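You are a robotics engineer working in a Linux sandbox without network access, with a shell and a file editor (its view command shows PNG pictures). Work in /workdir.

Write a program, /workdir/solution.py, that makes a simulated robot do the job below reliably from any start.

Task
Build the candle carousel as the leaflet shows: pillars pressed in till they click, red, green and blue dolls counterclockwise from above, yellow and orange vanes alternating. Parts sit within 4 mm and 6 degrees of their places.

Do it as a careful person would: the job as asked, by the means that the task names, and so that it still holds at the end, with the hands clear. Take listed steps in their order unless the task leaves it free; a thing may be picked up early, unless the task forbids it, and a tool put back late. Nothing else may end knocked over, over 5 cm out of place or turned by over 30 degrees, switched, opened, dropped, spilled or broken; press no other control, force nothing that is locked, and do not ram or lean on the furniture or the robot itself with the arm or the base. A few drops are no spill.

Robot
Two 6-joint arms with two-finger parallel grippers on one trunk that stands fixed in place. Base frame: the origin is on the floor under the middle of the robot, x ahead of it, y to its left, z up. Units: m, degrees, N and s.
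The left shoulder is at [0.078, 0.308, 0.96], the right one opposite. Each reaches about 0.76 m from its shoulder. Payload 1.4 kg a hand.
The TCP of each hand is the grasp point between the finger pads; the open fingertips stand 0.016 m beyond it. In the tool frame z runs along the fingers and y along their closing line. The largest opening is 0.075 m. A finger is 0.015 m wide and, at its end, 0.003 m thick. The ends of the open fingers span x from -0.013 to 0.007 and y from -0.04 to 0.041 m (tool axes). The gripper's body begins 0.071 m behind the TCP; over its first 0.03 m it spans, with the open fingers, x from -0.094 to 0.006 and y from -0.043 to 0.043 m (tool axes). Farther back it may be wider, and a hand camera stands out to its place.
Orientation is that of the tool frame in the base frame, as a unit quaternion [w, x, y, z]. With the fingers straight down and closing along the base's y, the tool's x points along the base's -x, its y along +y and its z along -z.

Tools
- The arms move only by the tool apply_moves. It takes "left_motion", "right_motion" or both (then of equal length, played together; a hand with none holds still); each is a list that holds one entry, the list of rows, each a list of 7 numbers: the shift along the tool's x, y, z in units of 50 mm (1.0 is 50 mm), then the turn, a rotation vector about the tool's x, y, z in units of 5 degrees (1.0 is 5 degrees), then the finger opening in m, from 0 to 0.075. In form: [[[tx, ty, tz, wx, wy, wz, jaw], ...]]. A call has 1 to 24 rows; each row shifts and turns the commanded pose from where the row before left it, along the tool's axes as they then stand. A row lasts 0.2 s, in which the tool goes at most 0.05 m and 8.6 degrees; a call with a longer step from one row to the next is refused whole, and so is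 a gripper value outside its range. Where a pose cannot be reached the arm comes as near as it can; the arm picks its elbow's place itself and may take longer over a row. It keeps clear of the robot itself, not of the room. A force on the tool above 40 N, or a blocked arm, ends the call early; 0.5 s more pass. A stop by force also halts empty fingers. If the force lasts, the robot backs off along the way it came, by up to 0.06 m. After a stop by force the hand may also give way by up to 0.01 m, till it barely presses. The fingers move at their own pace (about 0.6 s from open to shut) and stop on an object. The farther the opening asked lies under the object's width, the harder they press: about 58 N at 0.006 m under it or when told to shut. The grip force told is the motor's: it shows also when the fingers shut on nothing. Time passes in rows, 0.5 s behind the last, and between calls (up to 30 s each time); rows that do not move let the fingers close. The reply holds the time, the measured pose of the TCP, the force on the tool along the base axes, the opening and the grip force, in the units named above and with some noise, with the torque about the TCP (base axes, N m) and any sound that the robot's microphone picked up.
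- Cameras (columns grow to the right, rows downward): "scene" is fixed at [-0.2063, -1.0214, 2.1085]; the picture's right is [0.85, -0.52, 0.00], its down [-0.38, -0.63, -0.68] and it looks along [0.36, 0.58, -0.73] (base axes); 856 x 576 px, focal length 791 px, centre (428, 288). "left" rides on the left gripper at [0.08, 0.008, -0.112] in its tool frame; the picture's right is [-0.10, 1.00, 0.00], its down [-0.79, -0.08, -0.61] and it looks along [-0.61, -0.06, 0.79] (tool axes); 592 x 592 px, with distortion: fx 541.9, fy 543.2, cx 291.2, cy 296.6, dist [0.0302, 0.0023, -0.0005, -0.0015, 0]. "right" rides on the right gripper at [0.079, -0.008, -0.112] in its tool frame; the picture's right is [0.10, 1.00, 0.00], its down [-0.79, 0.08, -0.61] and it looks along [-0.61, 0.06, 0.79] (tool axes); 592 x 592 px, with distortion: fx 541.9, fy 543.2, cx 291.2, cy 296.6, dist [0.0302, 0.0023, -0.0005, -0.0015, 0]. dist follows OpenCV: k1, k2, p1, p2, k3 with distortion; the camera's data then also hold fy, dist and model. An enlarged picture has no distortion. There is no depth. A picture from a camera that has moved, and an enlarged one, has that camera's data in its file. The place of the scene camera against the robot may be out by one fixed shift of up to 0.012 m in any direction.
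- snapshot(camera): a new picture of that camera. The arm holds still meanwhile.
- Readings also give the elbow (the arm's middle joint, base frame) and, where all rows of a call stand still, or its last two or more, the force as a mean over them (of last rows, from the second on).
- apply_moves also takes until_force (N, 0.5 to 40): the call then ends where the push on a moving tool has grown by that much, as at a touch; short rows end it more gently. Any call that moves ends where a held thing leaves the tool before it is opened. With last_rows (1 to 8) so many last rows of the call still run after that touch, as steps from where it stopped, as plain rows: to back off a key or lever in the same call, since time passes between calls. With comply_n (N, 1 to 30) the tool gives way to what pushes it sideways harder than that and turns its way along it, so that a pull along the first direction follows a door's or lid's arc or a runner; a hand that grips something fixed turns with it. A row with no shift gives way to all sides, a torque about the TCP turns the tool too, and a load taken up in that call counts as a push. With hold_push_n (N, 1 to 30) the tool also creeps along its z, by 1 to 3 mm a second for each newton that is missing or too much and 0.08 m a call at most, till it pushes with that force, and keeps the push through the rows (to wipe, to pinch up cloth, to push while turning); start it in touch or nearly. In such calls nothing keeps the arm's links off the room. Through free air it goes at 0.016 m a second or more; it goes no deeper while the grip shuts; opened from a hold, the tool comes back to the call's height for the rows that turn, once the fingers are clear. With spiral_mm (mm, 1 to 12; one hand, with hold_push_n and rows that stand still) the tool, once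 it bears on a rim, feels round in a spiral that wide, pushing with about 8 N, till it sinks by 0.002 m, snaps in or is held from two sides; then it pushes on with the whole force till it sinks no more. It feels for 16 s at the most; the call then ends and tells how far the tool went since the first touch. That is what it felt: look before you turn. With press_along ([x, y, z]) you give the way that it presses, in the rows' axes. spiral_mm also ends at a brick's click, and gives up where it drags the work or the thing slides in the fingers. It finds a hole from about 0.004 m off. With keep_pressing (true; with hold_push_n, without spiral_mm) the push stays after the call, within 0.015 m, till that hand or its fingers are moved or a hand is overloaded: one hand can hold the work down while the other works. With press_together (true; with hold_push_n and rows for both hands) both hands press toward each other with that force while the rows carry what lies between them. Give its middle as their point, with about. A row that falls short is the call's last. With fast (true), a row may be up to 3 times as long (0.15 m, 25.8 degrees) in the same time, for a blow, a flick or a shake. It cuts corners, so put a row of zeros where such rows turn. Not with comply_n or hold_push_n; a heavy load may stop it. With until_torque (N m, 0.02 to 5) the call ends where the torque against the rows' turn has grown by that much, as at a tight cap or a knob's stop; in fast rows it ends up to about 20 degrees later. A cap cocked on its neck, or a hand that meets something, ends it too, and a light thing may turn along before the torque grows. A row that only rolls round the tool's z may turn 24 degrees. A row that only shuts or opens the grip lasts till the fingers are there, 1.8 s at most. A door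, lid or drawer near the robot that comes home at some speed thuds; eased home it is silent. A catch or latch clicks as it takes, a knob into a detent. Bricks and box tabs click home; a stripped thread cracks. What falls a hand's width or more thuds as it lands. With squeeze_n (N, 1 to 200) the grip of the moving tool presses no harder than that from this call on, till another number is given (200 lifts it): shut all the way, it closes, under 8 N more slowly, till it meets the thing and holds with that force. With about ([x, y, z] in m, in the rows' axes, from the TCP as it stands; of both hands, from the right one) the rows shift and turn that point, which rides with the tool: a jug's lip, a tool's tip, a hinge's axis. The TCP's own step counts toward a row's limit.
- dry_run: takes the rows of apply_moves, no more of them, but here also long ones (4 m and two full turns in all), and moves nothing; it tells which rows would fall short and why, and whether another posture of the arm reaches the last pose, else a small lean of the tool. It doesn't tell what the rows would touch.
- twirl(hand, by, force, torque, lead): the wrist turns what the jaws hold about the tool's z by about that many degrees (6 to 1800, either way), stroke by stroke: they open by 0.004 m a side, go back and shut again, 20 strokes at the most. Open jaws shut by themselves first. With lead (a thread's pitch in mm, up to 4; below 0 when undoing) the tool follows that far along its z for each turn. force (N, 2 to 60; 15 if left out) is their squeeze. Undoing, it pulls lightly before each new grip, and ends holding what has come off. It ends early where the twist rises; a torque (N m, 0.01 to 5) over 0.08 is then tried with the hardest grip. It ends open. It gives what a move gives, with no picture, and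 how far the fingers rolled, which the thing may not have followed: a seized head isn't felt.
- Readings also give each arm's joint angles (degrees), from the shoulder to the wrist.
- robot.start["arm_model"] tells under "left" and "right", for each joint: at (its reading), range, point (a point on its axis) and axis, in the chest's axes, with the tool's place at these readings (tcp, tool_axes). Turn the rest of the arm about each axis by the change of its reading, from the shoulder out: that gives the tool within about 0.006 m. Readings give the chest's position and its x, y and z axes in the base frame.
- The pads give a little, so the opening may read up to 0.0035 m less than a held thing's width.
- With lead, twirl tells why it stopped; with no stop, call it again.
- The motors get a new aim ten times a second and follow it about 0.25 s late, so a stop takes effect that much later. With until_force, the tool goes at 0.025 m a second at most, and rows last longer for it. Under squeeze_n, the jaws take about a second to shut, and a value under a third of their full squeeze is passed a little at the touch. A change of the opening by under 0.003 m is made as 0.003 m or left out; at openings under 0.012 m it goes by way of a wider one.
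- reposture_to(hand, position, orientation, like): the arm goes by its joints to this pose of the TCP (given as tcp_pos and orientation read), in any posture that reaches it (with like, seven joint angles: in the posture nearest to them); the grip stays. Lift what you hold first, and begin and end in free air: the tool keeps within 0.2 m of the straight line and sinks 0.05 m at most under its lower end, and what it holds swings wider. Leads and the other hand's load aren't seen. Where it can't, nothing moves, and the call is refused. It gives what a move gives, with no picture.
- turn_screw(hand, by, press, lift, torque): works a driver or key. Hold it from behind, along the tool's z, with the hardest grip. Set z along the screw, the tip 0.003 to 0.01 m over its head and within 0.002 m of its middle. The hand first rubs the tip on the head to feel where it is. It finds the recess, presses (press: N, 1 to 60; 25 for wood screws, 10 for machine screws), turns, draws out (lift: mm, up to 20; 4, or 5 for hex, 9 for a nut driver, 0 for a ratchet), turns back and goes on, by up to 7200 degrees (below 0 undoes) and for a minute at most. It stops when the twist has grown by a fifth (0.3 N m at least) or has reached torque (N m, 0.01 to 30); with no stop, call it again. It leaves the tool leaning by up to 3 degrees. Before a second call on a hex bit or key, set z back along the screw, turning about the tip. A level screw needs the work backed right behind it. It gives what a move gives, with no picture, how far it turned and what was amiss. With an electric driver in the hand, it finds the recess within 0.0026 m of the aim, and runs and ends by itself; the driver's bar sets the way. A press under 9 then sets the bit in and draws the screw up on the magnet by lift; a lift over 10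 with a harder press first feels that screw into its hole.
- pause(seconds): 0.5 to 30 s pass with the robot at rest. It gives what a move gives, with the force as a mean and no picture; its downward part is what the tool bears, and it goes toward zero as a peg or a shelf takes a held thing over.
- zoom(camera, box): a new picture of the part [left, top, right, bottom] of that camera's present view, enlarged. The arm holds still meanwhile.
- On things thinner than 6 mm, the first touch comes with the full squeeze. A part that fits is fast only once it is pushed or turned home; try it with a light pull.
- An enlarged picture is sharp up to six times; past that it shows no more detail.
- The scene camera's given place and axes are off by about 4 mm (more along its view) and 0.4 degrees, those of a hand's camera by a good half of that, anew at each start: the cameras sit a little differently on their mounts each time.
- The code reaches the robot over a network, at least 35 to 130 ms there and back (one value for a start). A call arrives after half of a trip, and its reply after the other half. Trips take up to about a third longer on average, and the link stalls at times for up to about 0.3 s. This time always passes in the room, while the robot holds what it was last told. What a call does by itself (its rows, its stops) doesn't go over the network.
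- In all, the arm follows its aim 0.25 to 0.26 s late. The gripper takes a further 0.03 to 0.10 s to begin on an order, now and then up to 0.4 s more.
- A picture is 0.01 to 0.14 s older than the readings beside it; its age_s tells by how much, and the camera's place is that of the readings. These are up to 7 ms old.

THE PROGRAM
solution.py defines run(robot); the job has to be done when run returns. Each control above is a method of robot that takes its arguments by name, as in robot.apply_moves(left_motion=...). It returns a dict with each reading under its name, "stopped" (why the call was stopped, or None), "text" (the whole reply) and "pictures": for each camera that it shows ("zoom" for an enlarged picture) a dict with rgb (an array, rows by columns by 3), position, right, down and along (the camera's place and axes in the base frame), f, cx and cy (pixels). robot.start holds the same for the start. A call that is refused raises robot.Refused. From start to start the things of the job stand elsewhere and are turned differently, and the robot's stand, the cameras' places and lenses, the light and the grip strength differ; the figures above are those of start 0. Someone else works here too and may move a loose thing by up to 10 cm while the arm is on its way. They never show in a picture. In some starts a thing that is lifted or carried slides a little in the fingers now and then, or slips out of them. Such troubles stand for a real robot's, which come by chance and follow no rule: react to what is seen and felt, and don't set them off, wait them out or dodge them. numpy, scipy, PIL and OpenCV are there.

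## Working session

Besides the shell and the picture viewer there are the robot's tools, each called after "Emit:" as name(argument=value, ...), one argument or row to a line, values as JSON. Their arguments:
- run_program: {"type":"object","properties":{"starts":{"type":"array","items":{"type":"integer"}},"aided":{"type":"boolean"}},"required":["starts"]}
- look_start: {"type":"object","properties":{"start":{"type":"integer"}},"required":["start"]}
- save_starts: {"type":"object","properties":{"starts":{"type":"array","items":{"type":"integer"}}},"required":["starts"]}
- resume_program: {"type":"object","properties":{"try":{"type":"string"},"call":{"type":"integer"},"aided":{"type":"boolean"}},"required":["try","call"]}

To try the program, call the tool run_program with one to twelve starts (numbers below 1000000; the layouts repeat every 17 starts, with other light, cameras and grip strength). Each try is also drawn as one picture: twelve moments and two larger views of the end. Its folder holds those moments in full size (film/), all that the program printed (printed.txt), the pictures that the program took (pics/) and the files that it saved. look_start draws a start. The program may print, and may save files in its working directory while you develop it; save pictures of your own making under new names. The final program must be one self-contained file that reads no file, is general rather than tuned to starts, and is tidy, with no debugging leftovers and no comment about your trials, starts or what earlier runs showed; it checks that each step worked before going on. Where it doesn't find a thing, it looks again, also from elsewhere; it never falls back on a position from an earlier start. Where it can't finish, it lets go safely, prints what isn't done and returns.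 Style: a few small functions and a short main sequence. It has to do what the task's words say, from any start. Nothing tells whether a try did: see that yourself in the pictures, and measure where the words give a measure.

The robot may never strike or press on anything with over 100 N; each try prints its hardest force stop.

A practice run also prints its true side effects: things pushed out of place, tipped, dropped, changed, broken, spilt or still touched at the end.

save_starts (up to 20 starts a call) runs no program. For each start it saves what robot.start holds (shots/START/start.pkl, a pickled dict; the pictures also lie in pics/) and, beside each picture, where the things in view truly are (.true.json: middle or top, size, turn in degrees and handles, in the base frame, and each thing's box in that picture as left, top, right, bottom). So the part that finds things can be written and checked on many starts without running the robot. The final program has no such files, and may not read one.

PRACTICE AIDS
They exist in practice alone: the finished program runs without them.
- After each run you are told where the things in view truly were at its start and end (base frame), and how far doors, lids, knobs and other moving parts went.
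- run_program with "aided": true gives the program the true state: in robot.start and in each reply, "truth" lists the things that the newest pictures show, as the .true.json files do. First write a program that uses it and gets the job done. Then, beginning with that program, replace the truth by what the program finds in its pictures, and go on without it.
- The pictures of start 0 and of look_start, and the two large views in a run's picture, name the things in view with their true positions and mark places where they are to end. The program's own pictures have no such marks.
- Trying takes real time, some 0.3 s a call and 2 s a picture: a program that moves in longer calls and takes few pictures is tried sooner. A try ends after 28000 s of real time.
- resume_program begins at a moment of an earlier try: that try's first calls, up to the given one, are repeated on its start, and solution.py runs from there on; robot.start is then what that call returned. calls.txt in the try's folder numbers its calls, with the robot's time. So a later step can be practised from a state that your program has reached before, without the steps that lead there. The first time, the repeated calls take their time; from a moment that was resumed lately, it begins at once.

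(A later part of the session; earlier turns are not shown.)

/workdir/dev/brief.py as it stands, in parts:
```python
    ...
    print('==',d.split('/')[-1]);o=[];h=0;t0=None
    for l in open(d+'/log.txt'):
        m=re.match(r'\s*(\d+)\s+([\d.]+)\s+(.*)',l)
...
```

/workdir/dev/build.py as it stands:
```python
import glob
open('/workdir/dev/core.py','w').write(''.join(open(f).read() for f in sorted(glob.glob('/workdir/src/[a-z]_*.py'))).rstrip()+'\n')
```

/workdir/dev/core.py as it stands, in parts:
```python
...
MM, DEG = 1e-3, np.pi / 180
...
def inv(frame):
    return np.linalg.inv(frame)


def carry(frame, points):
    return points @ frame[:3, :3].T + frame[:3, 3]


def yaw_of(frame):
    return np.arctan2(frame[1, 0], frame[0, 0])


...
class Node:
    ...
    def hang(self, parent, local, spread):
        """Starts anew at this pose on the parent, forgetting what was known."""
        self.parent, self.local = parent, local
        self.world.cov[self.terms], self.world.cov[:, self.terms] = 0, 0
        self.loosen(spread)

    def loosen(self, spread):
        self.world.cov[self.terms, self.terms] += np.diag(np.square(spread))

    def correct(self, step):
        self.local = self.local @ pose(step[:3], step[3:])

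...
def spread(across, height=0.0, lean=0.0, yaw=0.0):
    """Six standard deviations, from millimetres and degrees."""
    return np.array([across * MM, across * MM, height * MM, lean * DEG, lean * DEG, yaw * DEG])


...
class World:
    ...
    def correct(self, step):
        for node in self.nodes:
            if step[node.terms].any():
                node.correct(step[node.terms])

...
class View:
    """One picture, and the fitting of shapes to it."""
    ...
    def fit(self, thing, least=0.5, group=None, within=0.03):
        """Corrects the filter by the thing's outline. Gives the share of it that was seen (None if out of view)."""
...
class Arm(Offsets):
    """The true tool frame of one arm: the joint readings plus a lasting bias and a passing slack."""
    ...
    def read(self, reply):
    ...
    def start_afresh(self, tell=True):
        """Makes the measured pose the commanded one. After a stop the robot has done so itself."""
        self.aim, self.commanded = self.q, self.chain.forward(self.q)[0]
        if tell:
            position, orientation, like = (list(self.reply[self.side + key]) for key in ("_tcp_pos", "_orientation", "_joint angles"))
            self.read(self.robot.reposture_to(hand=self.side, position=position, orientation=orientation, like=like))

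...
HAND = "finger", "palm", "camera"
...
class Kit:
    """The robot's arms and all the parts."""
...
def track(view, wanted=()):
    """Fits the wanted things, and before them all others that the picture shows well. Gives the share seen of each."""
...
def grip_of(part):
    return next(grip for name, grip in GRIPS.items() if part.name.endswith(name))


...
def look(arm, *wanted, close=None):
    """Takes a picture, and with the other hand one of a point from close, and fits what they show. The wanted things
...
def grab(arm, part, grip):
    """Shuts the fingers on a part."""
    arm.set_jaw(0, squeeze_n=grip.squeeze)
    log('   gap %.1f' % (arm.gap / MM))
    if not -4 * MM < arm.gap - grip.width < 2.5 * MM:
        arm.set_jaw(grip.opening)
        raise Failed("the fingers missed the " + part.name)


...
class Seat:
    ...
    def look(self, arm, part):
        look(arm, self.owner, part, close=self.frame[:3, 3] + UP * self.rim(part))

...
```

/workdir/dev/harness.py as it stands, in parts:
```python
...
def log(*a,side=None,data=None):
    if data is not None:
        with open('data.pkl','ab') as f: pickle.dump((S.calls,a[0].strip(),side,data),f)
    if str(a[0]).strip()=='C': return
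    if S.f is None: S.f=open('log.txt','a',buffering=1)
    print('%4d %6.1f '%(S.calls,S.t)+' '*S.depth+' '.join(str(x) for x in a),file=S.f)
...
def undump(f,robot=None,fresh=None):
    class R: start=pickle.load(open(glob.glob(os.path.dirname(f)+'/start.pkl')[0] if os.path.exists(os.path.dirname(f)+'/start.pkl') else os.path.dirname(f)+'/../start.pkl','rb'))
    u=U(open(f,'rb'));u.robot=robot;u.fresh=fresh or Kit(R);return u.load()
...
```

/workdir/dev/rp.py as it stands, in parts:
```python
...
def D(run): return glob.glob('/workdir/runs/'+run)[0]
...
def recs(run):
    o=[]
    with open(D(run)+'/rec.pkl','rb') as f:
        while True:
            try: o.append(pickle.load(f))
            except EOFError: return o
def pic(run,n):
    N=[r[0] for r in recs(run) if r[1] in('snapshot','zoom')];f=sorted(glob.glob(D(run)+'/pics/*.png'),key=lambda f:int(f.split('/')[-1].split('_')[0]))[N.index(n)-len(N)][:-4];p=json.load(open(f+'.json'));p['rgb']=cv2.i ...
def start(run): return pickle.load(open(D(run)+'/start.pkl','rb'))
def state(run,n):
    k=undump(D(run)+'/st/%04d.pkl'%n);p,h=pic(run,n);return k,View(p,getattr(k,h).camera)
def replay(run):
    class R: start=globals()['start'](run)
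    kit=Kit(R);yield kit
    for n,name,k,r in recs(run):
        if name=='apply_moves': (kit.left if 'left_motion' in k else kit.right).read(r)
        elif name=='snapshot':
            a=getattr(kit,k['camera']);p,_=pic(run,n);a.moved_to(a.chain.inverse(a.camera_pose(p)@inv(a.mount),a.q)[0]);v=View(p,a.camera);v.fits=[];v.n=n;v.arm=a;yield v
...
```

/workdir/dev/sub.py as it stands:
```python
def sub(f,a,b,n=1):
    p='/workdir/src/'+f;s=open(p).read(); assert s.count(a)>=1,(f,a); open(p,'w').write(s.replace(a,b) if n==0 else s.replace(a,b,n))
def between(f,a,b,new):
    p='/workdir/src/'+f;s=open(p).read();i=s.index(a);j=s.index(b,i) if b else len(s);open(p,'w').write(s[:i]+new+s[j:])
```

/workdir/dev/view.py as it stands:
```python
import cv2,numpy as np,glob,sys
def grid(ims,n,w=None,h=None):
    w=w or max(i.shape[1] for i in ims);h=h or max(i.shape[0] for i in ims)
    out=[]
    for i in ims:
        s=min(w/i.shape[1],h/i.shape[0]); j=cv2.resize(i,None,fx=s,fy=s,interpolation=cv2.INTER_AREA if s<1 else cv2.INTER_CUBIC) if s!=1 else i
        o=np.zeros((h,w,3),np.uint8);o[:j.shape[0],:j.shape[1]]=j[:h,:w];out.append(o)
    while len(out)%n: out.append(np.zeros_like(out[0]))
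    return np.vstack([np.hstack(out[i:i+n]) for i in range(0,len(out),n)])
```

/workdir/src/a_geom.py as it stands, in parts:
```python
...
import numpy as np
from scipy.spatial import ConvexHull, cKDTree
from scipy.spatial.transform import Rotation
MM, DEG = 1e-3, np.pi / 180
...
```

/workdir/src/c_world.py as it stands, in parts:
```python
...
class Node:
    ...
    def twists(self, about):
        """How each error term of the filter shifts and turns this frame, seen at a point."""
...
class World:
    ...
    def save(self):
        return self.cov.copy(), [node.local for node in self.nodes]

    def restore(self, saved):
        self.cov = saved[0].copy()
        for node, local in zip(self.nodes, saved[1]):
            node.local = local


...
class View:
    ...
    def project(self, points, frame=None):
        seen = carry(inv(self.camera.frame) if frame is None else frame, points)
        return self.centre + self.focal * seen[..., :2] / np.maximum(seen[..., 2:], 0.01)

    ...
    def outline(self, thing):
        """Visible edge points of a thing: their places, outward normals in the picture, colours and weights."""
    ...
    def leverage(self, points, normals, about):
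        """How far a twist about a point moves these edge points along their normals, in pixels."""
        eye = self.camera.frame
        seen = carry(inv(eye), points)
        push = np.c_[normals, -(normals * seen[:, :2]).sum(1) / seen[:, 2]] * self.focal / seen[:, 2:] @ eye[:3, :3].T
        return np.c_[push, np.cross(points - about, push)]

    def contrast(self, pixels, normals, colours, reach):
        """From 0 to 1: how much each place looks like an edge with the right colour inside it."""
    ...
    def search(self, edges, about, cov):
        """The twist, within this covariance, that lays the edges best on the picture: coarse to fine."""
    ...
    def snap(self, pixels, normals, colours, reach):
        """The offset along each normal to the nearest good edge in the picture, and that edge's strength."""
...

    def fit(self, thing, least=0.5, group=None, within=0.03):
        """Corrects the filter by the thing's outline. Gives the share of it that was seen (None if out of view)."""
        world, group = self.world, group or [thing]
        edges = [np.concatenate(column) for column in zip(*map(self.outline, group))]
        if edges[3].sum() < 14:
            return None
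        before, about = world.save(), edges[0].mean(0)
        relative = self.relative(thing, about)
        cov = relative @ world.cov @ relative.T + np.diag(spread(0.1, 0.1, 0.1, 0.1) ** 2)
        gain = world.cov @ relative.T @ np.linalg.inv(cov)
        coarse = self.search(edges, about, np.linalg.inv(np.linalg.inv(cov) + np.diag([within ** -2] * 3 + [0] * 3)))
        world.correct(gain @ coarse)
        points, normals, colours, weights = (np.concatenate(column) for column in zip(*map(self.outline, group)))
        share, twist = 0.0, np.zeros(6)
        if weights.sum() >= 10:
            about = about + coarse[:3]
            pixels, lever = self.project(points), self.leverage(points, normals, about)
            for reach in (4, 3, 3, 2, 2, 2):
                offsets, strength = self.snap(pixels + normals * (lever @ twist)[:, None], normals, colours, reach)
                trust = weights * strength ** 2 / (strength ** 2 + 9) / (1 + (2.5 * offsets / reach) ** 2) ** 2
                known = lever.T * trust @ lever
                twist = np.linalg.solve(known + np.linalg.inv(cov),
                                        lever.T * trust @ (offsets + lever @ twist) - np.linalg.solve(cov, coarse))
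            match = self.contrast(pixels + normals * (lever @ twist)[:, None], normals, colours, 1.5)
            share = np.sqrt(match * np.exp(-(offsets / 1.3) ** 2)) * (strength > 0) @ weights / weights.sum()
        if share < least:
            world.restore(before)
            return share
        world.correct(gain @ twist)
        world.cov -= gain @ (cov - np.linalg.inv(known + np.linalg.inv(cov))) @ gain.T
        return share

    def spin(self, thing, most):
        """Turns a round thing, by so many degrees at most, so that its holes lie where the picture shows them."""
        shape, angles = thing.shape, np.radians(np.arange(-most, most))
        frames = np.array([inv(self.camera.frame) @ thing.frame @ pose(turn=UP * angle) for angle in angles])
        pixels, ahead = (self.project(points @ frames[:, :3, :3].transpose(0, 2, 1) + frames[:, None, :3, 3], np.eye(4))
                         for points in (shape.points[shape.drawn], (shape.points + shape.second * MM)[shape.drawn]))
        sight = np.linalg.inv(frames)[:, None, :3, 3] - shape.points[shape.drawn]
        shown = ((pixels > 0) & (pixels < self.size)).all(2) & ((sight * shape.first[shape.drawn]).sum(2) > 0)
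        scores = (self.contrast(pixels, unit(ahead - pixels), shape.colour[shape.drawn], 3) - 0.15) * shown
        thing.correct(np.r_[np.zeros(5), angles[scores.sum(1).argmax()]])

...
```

View /tmp/v/a.png

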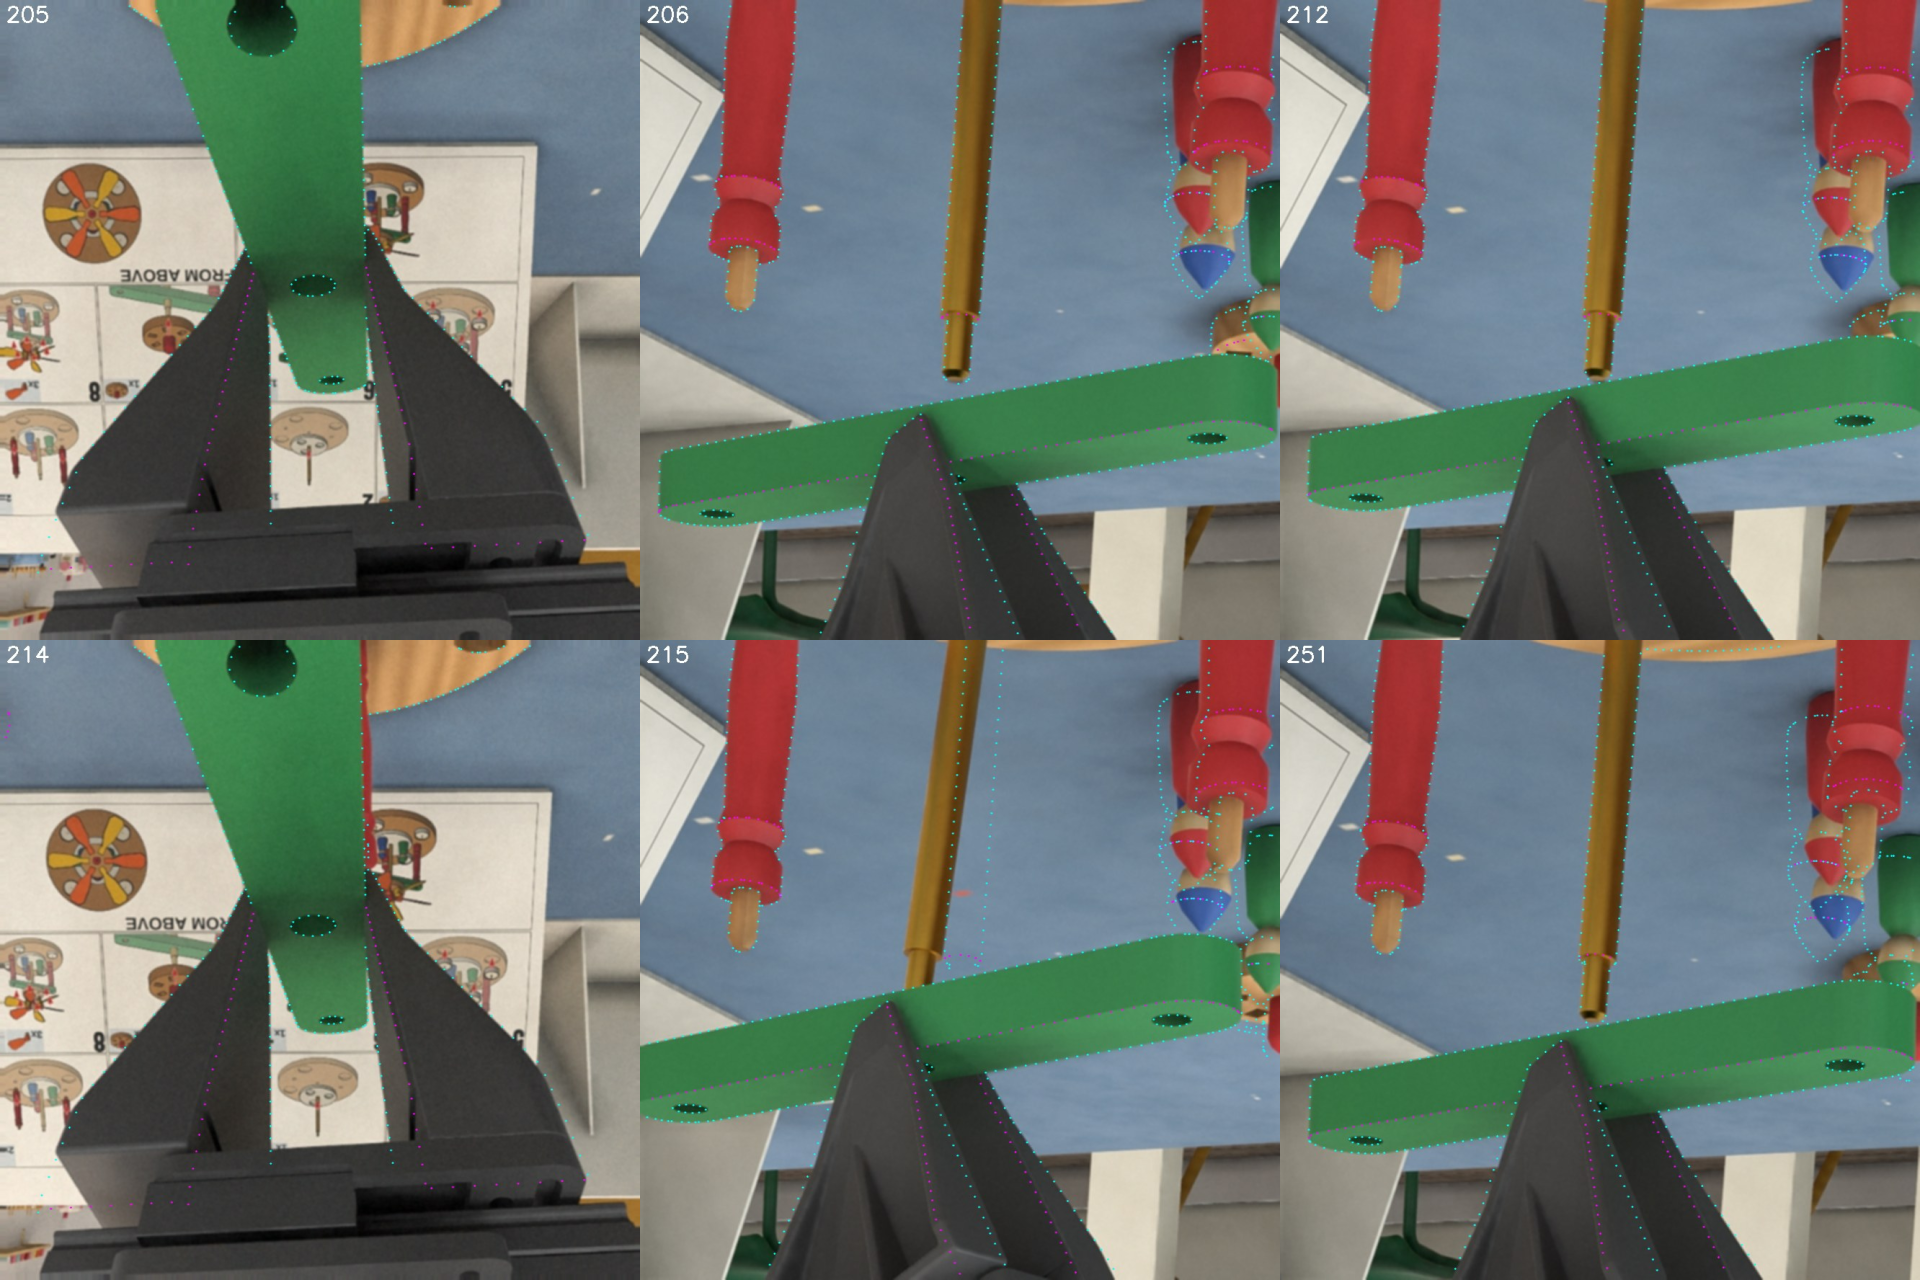

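```bash
cd /workdir/dev; cat > t11.py <<'E'
from rp import *
np.set_printoptions(precision=4)
for n,name,k,r in recs('020_start13'):
    if n in(205,206,211,212,215):
        print(n,name)
        for t in r.get('truth',[]): print('   ',{a:b for a,b in t.items() if a not in('box','boxes')})
E
python3 t11.py | cut -c1-260
```

```text
205 snapshot
    {'name': 'carousel base', 'centre': [0.486, 0.031, 0.75], 'size': [0.233, 0.233, 0.02], 'yaw': -175.0, 'tilt': 0, 'foot_top_z': [0.74, 0.76]}
    {'name': 'doll turntable', 'centre': [0.486, 0.031, 0.833], 'size': [0.108, 0.108, 0.173], 'yaw': -129.0, 'tilt': 0, 'foot_top_z': [0.746, 0.919], 'handles': [[0.486, 0.031, 0.86]]}
    {'name': 'red carousel doll', 'centre': [0.507, 0.221, 0.773], 'size': [0.026, 0.026, 0.066], 'yaw': -84.0, 'tilt': 0, 'foot_top_z': [0.74, 0.806]}
    {'name': 'green carousel doll', 'centre': [0.526, 0.342, 0.773], 'size': [0.026, 0.026, 0.066], 'yaw': -90.0, 'tilt': 0, 'foot_top_z': [0.74, 0.806]}
    {'name': 'blue carousel doll', 'centre': [0.525, 0.27, 0.773], 'size': [0.026, 0.026, 0.066], 'yaw': -88.0, 'tilt': 0, 'foot_top_z': [0.74, 0.806]}
    {'name': 'carousel bridge', 'centre': [0.487, 0.029, 0.938], 'size': [0.18, 0.026, 0.015], 'yaw': 5.0, 'tilt': 3, 'foot_top_z': [0.926, 0.95]}
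    {'name': 'rotor hub', 'centre': [0.574, 0.489, 0.762], 'size': [0.075, 0.075, 0.044], 'yaw': -86.0, 'tilt': 0, 'foot_top_z': [0.74, 0.784], 'handles': [[0.574, 0.489, 0.77]]}
    {'name': 'yellow vane', 'centre': [0.419, -0.173, 0.766], 'size': [0.096, 0.038, 0.039], 'yaw': 7.0, 'tilt': 2, 'foot_top_z': [0.745, 0.787]}
    {'name': 'orange vane', 'centre': [0.425, -0.223, 0.766], 'size': [0.096, 0.038, 0.039], 'yaw': 7.0, 'tilt': 2, 'foot_top_z': [0.745, 0.787]}
    {'name': 'yellow vane', 'centre': [0.444, -0.372, 0.766], 'size': [0.096, 0.038, 0.039], 'yaw': 7.0, 'tilt': 2, 'foot_top_z': [0.745, 0.787]}
    {'name': 'orange vane', 'centre': [0.431, -0.273, 0.766], 'size': [0.096, 0.038, 0.039], 'yaw': 7.0, 'tilt': 2, 'foot_top_z': [0.745, 0.787]}
    {'name': 'yellow vane', 'centre': [0.45, -0.421, 0.766], 'size': [0.096, 0.038, 0.039], 'yaw': 7.0, 'tilt': 2, 'foot_top_z': [0.745, 0.787]}
    {'name': 'orange vane', 'centre': [0.437, -0.322, 0.766], 'size': [0.096, 0.038, 0.039], 'yaw': 7.0, 'tilt': 2, 'foot_top_z': [0.745, 0.787]}
    {'name': 'tea light', 'centre': [0.512, -0.126, 0.748], 'size': [0.038, 0.038, 0.016], 'yaw': -94.0, 'tilt': 0, 'foot_top_z': [0.74, 0.756]}
    {'name': 'tea light', 'centre': [0.517, -0.2, 0.748], 'size': [0.038, 0.038, 0.016], 'yaw': -58.0, 'tilt': 0, 'foot_top_z': [0.74, 0.756]}
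    {'name': 'tea light', 'centre': [0.611, -0.177, 0.748], 'size': [0.038, 0.038, 0.016], 'yaw': -128.0, 'tilt': 0, 'foot_top_z': [0.74, 0.756]}
206 zoom
    {'name': 'carousel base', 'centre': [0.486, 0.031, 0.75], 'size': [0.233, 0.233, 0.02], 'yaw': -175.0, 'tilt': 0, 'foot_top_z': [0.74, 0.76]}
    {'name': 'doll turntable', 'centre': [0.486, 0.031, 0.833], 'size': [0.108, 0.108, 0.173], 'yaw': -129.0, 'tilt': 0, 'foot_top_z': [0.746, 0.919], 'handles': [[0.486, 0.031, 0.86]]}
    {'name': 'red carousel doll', 'centre': [0.507, 0.221, 0.773], 'size': [0.026, 0.026, 0.066], 'yaw': -84.0, 'tilt': 0, 'foot_top_z': [0.74, 0.806]}
    {'name': 'green carousel doll', 'centre': [0.526, 0.342, 0.773], 'size': [0.026, 0.026, 0.066], 'yaw': -90.0, 'tilt': 0, 'foot_top_z': [0.74, 0.806]}
    {'name': 'blue carousel doll', 'centre': [0.525, 0.27, 0.773], 'size': [0.026, 0.026, 0.066], 'yaw': -88.0, 'tilt': 0, 'foot_top_z': [0.74, 0.806]}
    {'name': 'carousel bridge', 'centre': [0.487, 0.029, 0.937], 'size': [0.18, 0.026, 0.015], 'yaw': 5.0, 'tilt': 3, 'foot_top_z': [0.925, 0.95]}
    {'name': 'rotor hub', 'centre': [0.574, 0.489, 0.762], 'size': [0.075, 0.075, 0.044], 'yaw': -86.0, 'tilt': 0, 'foot_top_z': [0.74, 0.784], 'handles': [[0.574, 0.489, 0.77]]}
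    {'name': 'yellow vane', 'centre': [0.419, -0.173, 0.766], 'size': [0.096, 0.038, 0.039], 'yaw': 7.0, 'tilt': 2, 'foot_top_z': [0.745, 0.787]}
    {'name': 'orange vane', 'centre': [0.425, -0.223, 0.766], 'size': [0.096, 0.038, 0.039], 'yaw': 7.0, 'tilt': 2, 'foot_top_z': [0.745, 0.787]}
    {'name': 'yellow vane', 'centre': [0.444, -0.372, 0.766], 'size': [0.096, 0.038, 0.039], 'yaw': 7.0, 'tilt': 2, 'foot_top_z': [0.745, 0.787]}
    {'name': 'orange vane', 'centre': [0.431, -0.273, 0.766], 'size': [0.096, 0.038, 0.039], 'yaw': 7.0, 'tilt': 2, 'foot_top_z': [0.745, 0.787]}
    {'name': 'yellow vane', 'centre': [0.45, -0.421, 0.766], 'size': [0.096, 0.038, 0.039], 'yaw': 7.0, 'tilt': 2, 'foot_top_z': [0.745, 0.787]}
    {'name': 'orange vane', 'centre': [0.437, -0.322, 0.766], 'size': [0.096, 0.038, 0.039], 'yaw': 7.0, 'tilt': 2, 'foot_top_z': [0.745, 0.787]}
    {'name': 'tea light', 'centre': [0.512, -0.126, 0.748], 'size': [0.038, 0.038, 0.016], 'yaw': -94.0, 'tilt': 0, 'foot_top_z': [0.74, 0.756]}
    {'name': 'tea light', 'centre': [0.517, -0.2, 0.748], 'size': [0.038, 0.038, 0.016], 'yaw': -58.0, 'tilt': 0, 'foot_top_z': [0.74, 0.756]}
    {'name': 'tea light', 'centre': [0.611, -0.177, 0.748], 'size': [0.038, 0.038, 0.016], 'yaw': -128.0, 'tilt': 0, 'foot_top_z': [0.74, 0.756]}
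211 snapshot
    {'name': 'carousel base', 'centre': [0.486, 0.031, 0.75], 'size': [0.233, 0.233, 0.02], 'yaw': -175.0, 'tilt': 0, 'foot_top_z': [0.74, 0.76]}
    {'name': 'doll turntable', 'centre': [0.486, 0.031, 0.833], 'size': [0.108, 0.108, 0.173], 'yaw': -129.0, 'tilt': 0, 'foot_top_z': [0.746, 0.919], 'handles': [[0.486, 0.031, 0.86]]}
    {'name': 'red carousel doll', 'centre': [0.507, 0.221, 0.773], 'size': [0.026, 0.026, 0.066], 'yaw': -84.0, 'tilt': 0, 'foot_top_z': [0.74, 0.806]}
    {'name': 'green carousel doll', 'centre': [0.526, 0.342, 0.773], 'size': [0.026, 0.026, 0.066], 'yaw': -90.0, 'tilt': 0, 'foot_top_z': [0.74, 0.806]}
    {'name': 'blue carousel doll', 'centre': [0.525, 0.27, 0.773], 'size': [0.026, 0.026, 0.066], 'yaw': -88.0, 'tilt': 0, 'foot_top_z': [0.74, 0.806]}
    {'name': 'carousel bridge', 'centre': [0.483, 0.025, 0.935], 'size': [0.18, 0.026, 0.015], 'yaw': 5.0, 'tilt': 3, 'foot_top_z': [0.923, 0.947]}
    {'name': 'rotor hub', 'centre': [0.574, 0.489, 0.762], 'size': [0.075, 0.075, 0.044], 'yaw': -86.0, 'tilt': 0, 'foot_top_z': [0.74, 0.784], 'handles': [[0.574, 0.489, 0.77]]}
    {'name': 'yellow vane', 'centre': [0.419, -0.173, 0.766], 'size': [0.096, 0.038, 0.039], 'yaw': 7.0, 'tilt': 2, 'foot_top_z': [0.745, 0.787]}
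    {'name': 'orange vane', 'centre': [0.425, -0.223, 0.766], 'size': [0.096, 0.038, 0.039], 'yaw': 7.0, 'tilt': 2, 'foot_top_z': [0.745, 0.787]}
    {'name': 'yellow vane', 'centre': [0.444, -0.372, 0.766], 'size': [0.096, 0.038, 0.039], 'yaw': 7.0, 'tilt': 2, 'foot_top_z': [0.745, 0.787]}
    {'name': 'orange vane', 'centre': [0.431, -0.273, 0.766], 'size': [0.096, 0.038, 0.039], 'yaw': 7.0, 'tilt': 2, 'foot_top_z': [0.745, 0.787]}
    {'name': 'yellow vane', 'centre': [0.45, -0.421, 0.766], 'size': [0.096, 0.038, 0.039], 'yaw': 7.0, 'tilt': 2, 'foot_top_z': [0.745, 0.787]}
    {'name': 'orange vane', 'centre': [0.437, -0.322, 0.766], 'size': [0.096, 0.038, 0.039], 'yaw': 7.0, 'tilt': 2, 'foot_top_z': [0.745, 0.787]}
    {'name': 'tea light', 'centre': [0.512, -0.126, 0.748], 'size': [0.038, 0.038, 0.016], 'yaw': -94.0, 'tilt': 0, 'foot_top_z': [0.74, 0.756]}
    {'name': 'tea light', 'centre': [0.517, -0.2, 0.748], 'size': [0.038, 0.038, 0.016], 'yaw': -58.0, 'tilt': 0, 'foot_top_z': [0.74, 0.756]}
    {'name': 'tea light', 'centre': [0.611, -0.177, 0.748], 'size': [0.038, 0.038, 0.016], 'yaw': -128.0, 'tilt': 0, 'foot_top_z': [0.74, 0.756]}
212 zoom
    {'name': 'carousel base', 'centre': [0.486, 0.031, 0.75], 'size': [0.233, 0.233, 0.02], 'yaw': -175.0, 'tilt': 0, 'foot_top_z': [0.74, 0.76]}
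    {'name': 'doll turntable', 'centre': [0.486, 0.031, 0.833], 'size': [0.108, 0.108, 0.173], 'yaw': -129.0, 'tilt': 0, 'foot_top_z': [0.746, 0.919], 'handles': [[0.486, 0.031, 0.86]]}
    {'name': 'red carousel doll', 'centre': [0.507, 0.221, 0.773], 'size': [0.026, 0.026, 0.066], 'yaw': -84.0, 'tilt': 0, 'foot_top_z': [0.74, 0.806]}
    {'name': 'green carousel doll', 'centre': [0.526, 0.342, 0.773], 'size': [0.026, 0.026, 0.066], 'yaw': -90.0, 'tilt': 0, 'foot_top_z': [0.74, 0.806]}
    {'name': 'blue carousel doll', 'centre': [0.525, 0.27, 0.773], 'size': [0.026, 0.026, 0.066], 'yaw': -88.0, 'tilt': 0, 'foot_top_z': [0.74, 0.806]}
    {'name': 'carousel bridge', 'centre': [0.483, 0.025, 0.935], 'size': [0.18, 0.026, 0.015], 'yaw': 5.0, 'tilt': 3, 'foot_top_z': [0.923, 0.947]}
    {'name': 'rotor hub', 'centre': [0.574, 0.489, 0.762], 'size': [0.075, 0.075, 0.044], 'yaw': -86.0, 'tilt': 0, 'foot_top_z': [0.74, 0.784], 'handles': [[0.574, 0.489, 0.77]]}
    {'name': 'yellow vane', 'centre': [0.419, -0.173, 0.766], 'size': [0.096, 0.038, 0.039], 'yaw': 7.0, 'tilt': 2, 'foot_top_z': [0.745, 0.787]}
    {'name': 'orange vane', 'centre': [0.425, -0.223, 0.766], 'size': [0.096, 0.038, 0.039], 'yaw': 7.0, 'tilt': 2, 'foot_top_z': [0.745, 0.787]}
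    {'name': 'yellow vane', 'centre': [0.444, -0.372, 0.766], 'size': [0.096, 0.038, 0.039], 'yaw': 7.0, 'tilt': 2, 'foot_top_z': [0.745, 0.787]}
    {'name': 'orange vane', 'centre': [0.431, -0.273, 0.766], 'size': [0.096, 0.038, 0.039], 'yaw': 7.0, 'tilt': 2, 'foot_top_z': [0.745, 0.787]}
    {'name': 'yellow vane', 'centre': [0.45, -0.421, 0.766], 'size': [0.096, 0.038, 0.039], 'yaw': 7.0, 'tilt': 2, 'foot_top_z': [0.745, 0.787]}
    {'name': 'orange vane', 'centre': [0.437, -0.322, 0.766], 'size': [0.096, 0.038, 0.039], 'yaw': 7.0, 'tilt': 2, 'foot_top_z': [0.745, 0.787]}
    {'name': 'tea light', 'centre': [0.512, -0.126, 0.748], 'size': [0.038, 0.038, 0.016], 'yaw': -94.0, 'tilt': 0, 'foot_top_z': [0.74, 0.756]}
    {'name': 'tea light', 'centre': [0.517, -0.2, 0.748], 'size': [0.038, 0.038, 0.016], 'yaw': -58.0, 'tilt': 0, 'foot_top_z': [0.74, 0.756]}
    {'name': 'tea light', 'centre': [0.611, -0.177, 0.748], 'size': [0.038, 0.038, 0.016], 'yaw': -128.0, 'tilt': 0, 'foot_top_z': [0.74, 0.756]}
215 zoom
    {'name': 'carousel base', 'centre': [0.486, 0.031, 0.75], 'size': [0.233, 0.233, 0.02], 'yaw': -175.0, 'tilt': 0, 'foot_top_z': [0.74, 0.76]}
    {'name': 'doll turntable', 'centre': [0.49, 0.028, 0.833], 'size': [0.108, 0.108, 0.173], 'yaw': -129.0, 'tilt': 4, 'foot_top_z': [0.743, 0.923], 'handles': [[0.492, 0.028, 0.86]]}
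    {'name': 'red carousel doll', 'centre': [0.507, 0.221, 0.773], 'size': [0.026, 0.026, 0.066], 'yaw': -84.0, 'tilt': 0, 'foot_top_z': [0.74, 0.806]}
    {'name': 'green carousel doll', 'centre': [0.526, 0.342, 0.773], 'size': [0.026, 0.026, 0.066], 'yaw': -90.0, 'tilt': 0, 'foot_top_z': [0.74, 0.806]}
    {'name': 'blue carousel doll', 'centre': [0.525, 0.27, 0.773], 'size': [0.026, 0.026, 0.066], 'yaw': -88.0, 'tilt': 0, 'foot_top_z': [0.74, 0.806]}
    {'name': 'carousel bridge', 'centre': [0.492, 0.021, 0.927], 'size': [0.18, 0.026, 0.015], 'yaw': 6.0, 'tilt': 4, 'foot_top_z': [0.914, 0.939]}
    {'name': 'rotor hub', 'centre': [0.574, 0.489, 0.762], 'size': [0.075, 0.075, 0.044], 'yaw': -86.0, 'tilt': 0, 'foot_top_z': [0.74, 0.784], 'handles': [[0.574, 0.489, 0.77]]}
    {'name': 'yellow vane', 'centre': [0.419, -0.173, 0.766], 'size': [0.096, 0.038, 0.039], 'yaw': 7.0, 'tilt': 2, 'foot_top_z': [0.745, 0.787]}
    {'name': 'orange vane', 'centre': [0.425, -0.223, 0.766], 'size': [0.096, 0.038, 0.039], 'yaw': 7.0, 'tilt': 2, 'foot_top_z': [0.745, 0.787]}
    {'name': 'yellow vane', 'centre': [0.444, -0.372, 0.766], 'size': [0.096, 0.038, 0.039], 'yaw': 7.0, 'tilt': 2, 'foot_top_z': [0.745, 0.787]}
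    {'name': 'orange vane', 'centre': [0.431, -0.273, 0.766], 'size': [0.096, 0.038, 0.039], 'yaw': 7.0, 'tilt': 2, 'foot_top_z': [0.745, 0.787]}
    {'name': 'yellow vane', 'centre': [0.45, -0.421, 0.766], 'size': [0.096, 0.038, 0.039], 'yaw': 7.0, 'tilt': 2, 'foot_top_z': [0.745, 0.787]}
    {'name': 'orange vane', 'centre': [0.437, -0.322, 0.766], 'size': [0.096, 0.038, 0.039], 'yaw': 7.0, 'tilt': 2, 'foot_top_z': [0.745, 0.787]}
    {'name': 'tea light', 'centre': [0.512, -0.126, 0.748], 'size': [0.038, 0.038, 0.016], 'yaw': -94.0, 'tilt': 0, 'foot_top_z': [0.74, 0.756]}
    {'name': 'tea light', 'centre': [0.517, -0.2, 0.748], 'size': [0.038, 0.038, 0.016], 'yaw': -58.0, 'tilt': 0, 'foot_top_z': [0.74, 0.756]}
    {'name': 'tea light', 'centre': [0.611, -0.177, 0.748], 'size': [0.038, 0.038, 0.016], 'yaw': -128.0, 'tilt': 0, 'foot_top_z': [0.74, 0.756]}
```

```bash
cd /workdir/dev; cat > shadow.py <<'E'
"""shadow.py run last [v]: replays the recorded pictures through the present filter; errors of held part against its owner"""
from rp import *
import re
run,last=sys.argv[1],int(sys.argv[2]);verbose=len(sys.argv)>3
if os.environ.get('X'): exec(os.environ['X'],core.__dict__)
class R: start=start(run);Refused=KeyError
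K=Kit(R);fresh=Kit(R);RC={r[0]:r for r in recs(run)};V=[n for n in sorted(RC) if RC[n][1] in('snapshot','zoom')]
fits={};prev=None
for l in open(D(run)+'/log.txt'):
    m=re.match(r'\s*(\d+)\s+[\d.]+\s+fits (.*)',l)
    if m: fits[int(m[1])]=m[2].split()
    m=re.match(r'\s*(\d+)\s+[\d.]+\s+CHECKPOINT 1 ',l)
    if m: ck1=int(m[1])
def old(n): return undump(D(run)+'/st/%04d.pkl'%n,None,fresh)
idx=lambda k,x:None if x is None else k.world.nodes.index(x)
OWN={'turntable':'base','doll':'turntable','pillar':'base','light':'base','bridge':'base','hub':'turntable','vane':'hub'}
def centre(t):
    p=np.vstack([c for c,_ in t.shape.hulls]);return carry(t.frame,(p.min(0)+p.max(0))/2)
def true(t,T):
    nm={'hub':'rotor hub','base':'carousel base'}.get(t.name,t.name.replace(' doll',' c'));C=[np.array(x['centre']) for x in T if nm in x['name']]
    return min(C,key=lambda c:np.linalg.norm(c-centre(t))) if C else None
views=[]
def view(s,point=None):
    n=[n for n in todo if RC[n][2]['camera']==s.side][0];v=View(pic(run,n)[0],s.camera);v.fits=[];views.append(v);return v
Arm.view=view
lastpart=None;n=0;out=[]
while n<min(last,max(RC)-1):
    n+=1;_,name,k,r=RC[n]
    if name in('apply_moves','reposture_to'):
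        a=K.left if 'left_motion' in k or k.get('hand')=='left' else K.right
        if 'squeeze_n' in k:
            O=old([m for m in V if m>n][0]);h=getattr(O,a.side).held
            if h:
                part=K.world.nodes[idx(O,h)];local=inv(a.frame)@part.frame;a.read(r);local[1,3]=0
                part.hang(a,local,spread(1,1,1.5,1.5*(len(grip_of(part).holds)<3)));a.held=part;continue
        a.read(r)
    if n not in V: continue
    O=old(n);todo=[n]+[n+1]*(n+1 in V and n>ck1 and RC[n+1][2]['camera']!=k['camera'] and 'zoom' in(name,RC[n+1][1]))
    for t,o in zip(K.world.things,O.world.things):
        if t.name in HAND: continue
        sd=np.sqrt(np.diag(O.world.cov)[o.terms]);t.name,t.drift,t.spun=o.name,o.drift,o.spun
        if idx(K,t.parent)!=idx(O,o.parent):
            if isinstance(t.parent,Arm): t.parent.held=None;lastpart=t
            t.hang(K.world.nodes[idx(O,o.parent)] if o.parent else None,o.local,o.drift*2)
        elif o.found and t.parent is None and (not t.found or sd[0]>.006): t.hang(None,o.local,spread(10 if t.found else 3,.1,.05,6 if t.drift[5] else 0))
        elif sd[5]>5*DEG and t.found or abs(yaw_of(inv(t.local)@o.local))>20*DEG:
            t.correct(np.r_[np.zeros(5),yaw_of(inv(t.local)@o.local)]);t.loosen(spread(0,yaw=6*(sd[5]>5*DEG)))
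        t.found=o.found
    a=getattr(K,[RC[m][2]['camera'] for m in todo if RC[m][1]=='snapshot'][0]);views.clear()
    try:
        if n<ck1 or n not in fits:
            v=a.view();v.fit(a.fingers[0],.65,a.fingers)
            O2=old([m for m in V if m>n][0])
            for t,o in zip(K.world.things,O2.world.things):
                if o.found and not t.found:
                    t.found=True
                    if t.parent is None: t.hang(None,o.local,spread(6,.1,.05,2 if t.drift[5] else 0))
            track(v)
        elif len(todo)==2:
            part=a.held or lastpart;owner=getattr(K,OWN[part.name.split()[-1]])
            seat=part.built_in=None
            core.look(a,owner,part,close=part.place);T=RC[n+1][3].get('truth',[]);n+=1
            if T and a.held and true(part,T) is not None and true(owner,T) is not None:
                e=((centre(part)-centre(owner))-(true(part,T)-true(owner,T)))*1e3;out.append((n,part.name,e))
                if verbose: print(n,part.name,e,'abs',(centre(owner)-true(owner,T))*1e3,' | '.join(' '.join(v.fits) for v in views)[:150])
        else:
            C=[t for t in K.world.things if t.found and t.name.replace(' ','')[:6]==fits[n][-1].split(':')[0]]
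            w=a.held or min(C,key=lambda t:np.linalg.norm(t.place-a.place));core.look(a,w)
            if verbose and len(sys.argv)>4: print(n,' '.join(views[0].fits))
    except Failed as e: print(n,'FAILED',e)
import itertools
print(run,'; '.join('%s n%d xy %.1f/%.1f z %.1f'%(nm[:6],len(g),np.sqrt((g[:,:2]**2).sum(1).mean()),np.hypot(*g[:,:2].T).max(),g[:,2].mean()) for nm,g in ((nm[0],np.array([x[2] for x in g])) for nm,g in itertools.groupby(out,lambda x:(x[1],sum(b[0]-a[0]>12 for a,b in zip(out,out[1:]) if b[0]<=x[0]))))))
E
cat > sh4.sh <<'E'
cd /workdir/dev; python3 build.py
(python3 shadow.py 020_start13 300; python3 shadow.py 020_start1 112) > /tmp/s1 2>&1 &
(python3 shadow.py 020_start16 380; python3 shadow.py 020_start0 200) > /tmp/s2 2>&1; wait; cat /tmp/s1 /tmp/s2
E
time bash sh4.sh
```

```text
020_start13 turnta n7 xy 2.0/2.5 z 0.2; bridge n36 xy 12.6/15.2 z -4.0
020_start1 turnta n15 xy 1.7/3.1 z 0.2
020_start16 turnta n16 xy 3.0/3.4 z 0.3; red do n5 xy 0.9/1.1 z 0.4; green  n5 xy 2.5/2.8 z 0.6; blue d n7 xy 2.0/2.6 z 0.5
020_start0 turnta n4 xy 3.4/3.6 z 0.1
real	1m26.527s
user	2m24.240s
sys	0m1.156s
```

```bash
cd /workdir/dev; python3 shadow.py 020_start16 262 v | cut -c1-190
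```

```text
65 turntable [-2.1  1.6  0.4] abs [-0.8 12.3  0.7] tealig:0.66 tealig:0.72 tealig:0.58 base:0.87 turnta:0.61 | base:0.75 turnta:0.44
68 turntable [-2.5  1.7  0.7] abs [-0.9 12.3  0.7] tealig:0.69 tealig:0.76 tealig:0.57 base:0.81 turnta:0.60 | base:0.78 turnta:0.40
71 turntable [-2.6  1.7 -0.1] abs [-0.9 12.3  0.7] tealig:0.70 tealig:0.75 tealig:0.56 base:0.81 turnta:0.60 | base:0.80 turnta:0.40
74 turntable [-2.   1.7  0.7] abs [-0.9 12.4  0.7] tealig:0.66 tealig:0.69 tealig:0.57 base:0.82 turnta:0.60 | base:0.76 turnta:0.43
77 turntable [-2.3  2.1  0.5] abs [-0.9 12.4  0.7] tealig:0.67 tealig:0.69 tealig:0.58 base:0.84 turnta:0.60 | base:0.75 turnta:0.43
80 turntable [-2.1  1.9  0.2] abs [-0.8 12.4  0.7] tealig:0.65 tealig:0.73 tealig:0.58 base:0.87 turnta:0.61 | base:0.73 turnta:0.42
83 turntable [-2.5  2.1  0.5] abs [-0.8 12.4  0.7] tealig:0.70 tealig:0.74 tealig:0.56 base:0.91 turnta:0.62 | base:0.74 turnta:0.42
86 turntable [-2.   2.2  0.1] abs [-0.8 12.4  0.7] tealig:0.64 tealig:0.72 tealig:0.56 base:0.96 turnta:0.61 | base:0.74 turnta:0.43
89 turntable [-2.1  2.4 -0.2] abs [-0.8 12.4  0.7] tealig:0.67 tealig:0.71 tealig:0.54 base:0.90 turnta:0.61 | base:0.73 turnta:0.43
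92 turntable [-2.2  1.7  0.6] abs [-0.8 12.5  0.7] tealig:0.66 tealig:0.72 tealig:0.60 base:0.82 turnta:0.60 | base:0.78 turnta:0.19
95 turntable [-1.9  2.5  0.6] abs [-0.9 12.5  0.8] tealig:0.68 tealig:0.73 tealig:0.59 base:0.82 turnta:0.61 | base:0.78 turnta:0.39
98 turntable [-1.8  2.   0.3] abs [-0.9 12.5  0.8] tealig:0.66 tealig:0.69 tealig:0.57 base:0.96 turnta:0.62 | base:0.74 turnta:0.42
101 turntable [-2.3  1.8  0.2] abs [-0.9 12.5  0.8] tealig:0.67 tealig:0.70 tealig:0.55 base:0.96 turnta:0.62 | base:0.75 turnta:0.43
104 turntable [-2.6  1.4 -0. ] abs [-0.9 12.5  0.8] tealig:0.69 tealig:0.68 tealig:0.58 base:0.87 turnta:0.62 | base:0.74 turnta:0.41
107 turntable [-2.2  2.4  0.5] abs [-1.  12.6  0.8] tealig:0.66 tealig:0.72 tealig:0.58 base:0.80 turnta:0.59 | base:0.78 turnta:0.16
110 turntable [-3.   1.7  0.5] abs [-1.  12.5  0.9] tealig:0.70 tealig:0.73 tealig:0.57 base:0.81 turnta:0.60 | base:0.78 turnta:0.15
132 red doll [-0.  -0.7  0.2] abs [-0.2 12.3  0.4] base:0.80 tealig:0.69 tealig:0.65 turnta:0.68 reddol:0.60 | base:0.74 turnta:0.63 reddol:0.85
135 red doll [ 0.2 -0.8  0.9] abs [-0.3 12.1  0.4] base:0.79 tealig:0.77 tealig:0.74 turnta:0.69 reddol:0.68 | base:0.74 turnta:0.62 reddol:0.89
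138 red doll [-0.5 -0.7  0.2] abs [-0.3 12.2  0.4] base:0.79 tealig:0.78 tealig:0.72 turnta:0.70 reddol:0.69 | base:0.74 turnta:0.61 reddol:0.86
141 red doll [ 0.4 -0.8  0.4] abs [-0.3 12.2  0.5] base:0.80 tealig:0.76 tealig:0.75 turnta:0.70 reddol:0.73 | base:0.75 turnta:0.62 reddol:0.85
144 red doll [ 0.5 -0.9  0.5] abs [-0.7 12.2  0.7] base:0.76 tealig:0.77 tealig:0.75 turnta:0.29 reddol:0.75 turnta:0.35 turnta:0.62 turnta:0.61 | base:0.74 turnta:0.19 reddol:- turnta:0.62 
180 green doll [ 1.1 -1.8  0.4] abs [-0.1 12.7  0.3] base:0.79 reddol:0.78 tealig:0.76 tealig:0.65 turnta:0.67 greend:0.69 | base:0.75 reddol:0.77 turnta:0.60 greend:0.40
183 green doll [ 2.2 -1.7  0.2] abs [-0.2 12.5  0.4] base:0.79 reddol:0.79 tealig:0.73 turnta:0.69 greend:0.71 | base:0.75 reddol:0.74 turnta:0.57 greend:0.14
186 green doll [ 1.6 -2.3  0.9] abs [-0.1 12.5  0.3] base:0.79 reddol:0.79 tealig:0.75 turnta:0.69 greend:0.71 | base:0.75 reddol:0.72 turnta:0.57 greend:0.13
189 green doll [ 1.6 -1.7  0.6] abs [-0.1 12.5  0.3] base:0.79 reddol:0.81 tealig:0.69 turnta:0.70 greend:0.72 | base:0.75 reddol:0.75 turnta:0.57 greend:0.14
192 green doll [ 1.9 -1.   0.8] abs [ 0.1 12.1  0.6] base:0.74 reddol:0.80 tealig:0.70 tealig:0.26 turnta:0.26 greend:0.71 turnta:0.30 turnta:0.58 turnta:0.59 | base:0.75 reddol:0.59 turnta:
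239 blue doll [ 1.5 -1.4  0.8] abs [-0.4 12.6  0.2] base:0.82 greend:0.68 tealig:0.70 tealig:0.69 turnta:0.69 bluedo:0.59 | base:0.74 reddol:0.70 turnta:0.58 bluedo:0.21
242 blue doll [ 1.  -0.8  1. ] abs [-0.3 12.5  0.3] base:0.78 greend:0.70 tealig:0.74 tealig:0.72 turnta:0.65 bluedo:0.67 | base:0.74 reddol:0.71 turnta:0.55 bluedo:0.15
245 blue doll [ 1.3 -1.4  0.6] abs [-0.3 12.5  0.2] base:0.79 greend:0.67 tealig:0.77 tealig:0.72 turnta:0.70 bluedo:0.66 | base:0.75 reddol:0.71 turnta:0.55 bluedo:0.15
248 blue doll [ 0.7 -1.1  0.1] abs [-0.2 12.6  0.3] base:0.77 greend:0.69 tealig:0.75 tealig:0.71 turnta:0.70 bluedo:0.68 | base:0.74 reddol:0.72 turnta:0.53 bluedo:0.15
251 blue doll [ 1.9 -1.   0.5] abs [-0.3 12.5  0.3] base:0.81 greend:0.69 tealig:0.77 tealig:0.73 turnta:0.69 bluedo:0.70 | base:0.75 reddol:0.72 turnta:0.55 bluedo:0.15
254 blue doll [ 2.  -1.6  0.5] abs [-0.3 12.5  0.3] base:0.79 greend:0.70 tealig:0.77 tealig:0.72 turnta:0.72 bluedo:0.74 | base:0.75 reddol:0.72 turnta:0.55 bluedo:0.14
257 blue doll [ 2.  -1.4 -0. ] abs [-0.6 12.5  0.4] base:0.76 greend:0.64 tealig:0.76 tealig:0.68 turnta:0.30 bluedo:0.77 turnta:0.31 turnta:0.66 turnta:0.62 | base:0.73 reddol:0.25 greend:0
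020_start16 turnta n16 xy 3.0/3.4 z 0.3; red do n5 xy 0.9/1.1 z 0.4; green  n5 xy 2.5/2.8 z 0.6; blue d n7 xy 2.0/2.6 z 0.5
```

```bash
cd /workdir/dev; cp -r ../src src_020; cat > e1.py <<'E'
from sub import *
between('c_world.py','    def fit(self, thing, least','    def spin(self','''    def fit(self, thing, least=0.5, group=None, within=0.03):
        """Corrects the filter by the thing's outline. Gives the share of it that was seen (None if out of view).

        The shapes are not exact: so an outline may swell or shrink a little, and it tells the distance but roughly.
        """
        world, group = self.world, group or [thing]
        edges = [np.concatenate(column) for column in zip(*map(self.outline, group))]
        if edges[3].sum() < 14:
            return None
        before, about = world.save(), edges[0].mean(0)
        relative, sight = self.relative(thing, about), np.r_[about - self.camera.place, 0, 0, 0]
        cov = relative @ world.cov @ relative.T + np.diag(spread(*NOISE) ** 2) + np.outer(sight, sight) * DEPTH ** 2
        gain = world.cov @ relative.T @ np.linalg.inv(cov)
        coarse = self.search(edges, about, np.linalg.inv(np.linalg.inv(cov) + np.diag([within ** -2] * 3 + [0] * 3)))
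        thing.correct(own_step := np.linalg.solve(thing.twists(about)[:, thing.terms], coarse))
        points, normals, colours, weights = (np.concatenate(column) for column in zip(*map(self.outline, group)))
        world.restore(before)
        if weights.sum() < 10:
            return 0.0
        pixels, lever = self.project(points), np.c_[self.leverage(points, normals, about + coarse[:3]), np.ones(len(points))]
        prior, twist = np.linalg.inv(block_diag(cov, SWELL[0] ** 2 + (SWELL[1] * MM * self.focal) ** 2 / (sight @ sight))), np.zeros(7)
        for reach in (4, 3, 3, 2, 2, 2):
            offsets, strength = self.snap(pixels + normals * (lever @ twist)[:, None], normals, colours, reach)
            trust = weights * strength ** 2 / (strength ** 2 + 9) / (1 + (2.5 * offsets / reach) ** 2) ** 2
            known = lever.T * trust @ lever + prior
            twist = np.linalg.solve(known, lever.T * trust @ (offsets + lever @ twist) - prior[:, :6] @ coarse)
        match = self.contrast(pixels + normals * (lever @ twist)[:, None], normals, colours, 1.5)
        share = np.sqrt(match * np.exp(-(offsets / 1.3) ** 2)) * (strength > 0) @ weights / weights.sum()
        if share >= least:
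            world.correct(gain @ (coarse + twist[:6]))
            world.cov -= gain @ (cov - np.linalg.inv(known)[:6, :6]) @ gain.T
        return share

''')
sub('c_world.py','thing.correct(own_step := np.linalg.solve(thing.twists(about)[:, thing.terms], coarse))','thing.correct(np.linalg.solve(thing.twists(about)[:, thing.terms], coarse))')
sub('c_world.py','SHADE =','NOISE, DEPTH, SWELL = (0.15, 0.15, 0.15, 0.15), 0.004, (0.4, 0.15)\nSHADE =')
sub('a_geom.py','from scipy.spatial import','from scipy.linalg import block_diag\nfrom scipy.spatial import')
E
python3 e1.py; bash sh4.sh
```

```text
020_start13 turnta n7 xy 1.2/1.8 z -0.3; bridge n36 xy 6.1/7.6 z -1.5
020_start1 turnta n15 xy 1.3/4.6 z 0.1
020_start16 turnta n16 xy 0.6/1.1 z -1.1; red do n5 xy 0.9/1.1 z 0.4; green  n5 xy 1.2/1.7 z 0.7; blue d n7 xy 1.2/1.6 z 0.6
020_start0 turnta n4 xy 1.9/2.2 z -0.5
```

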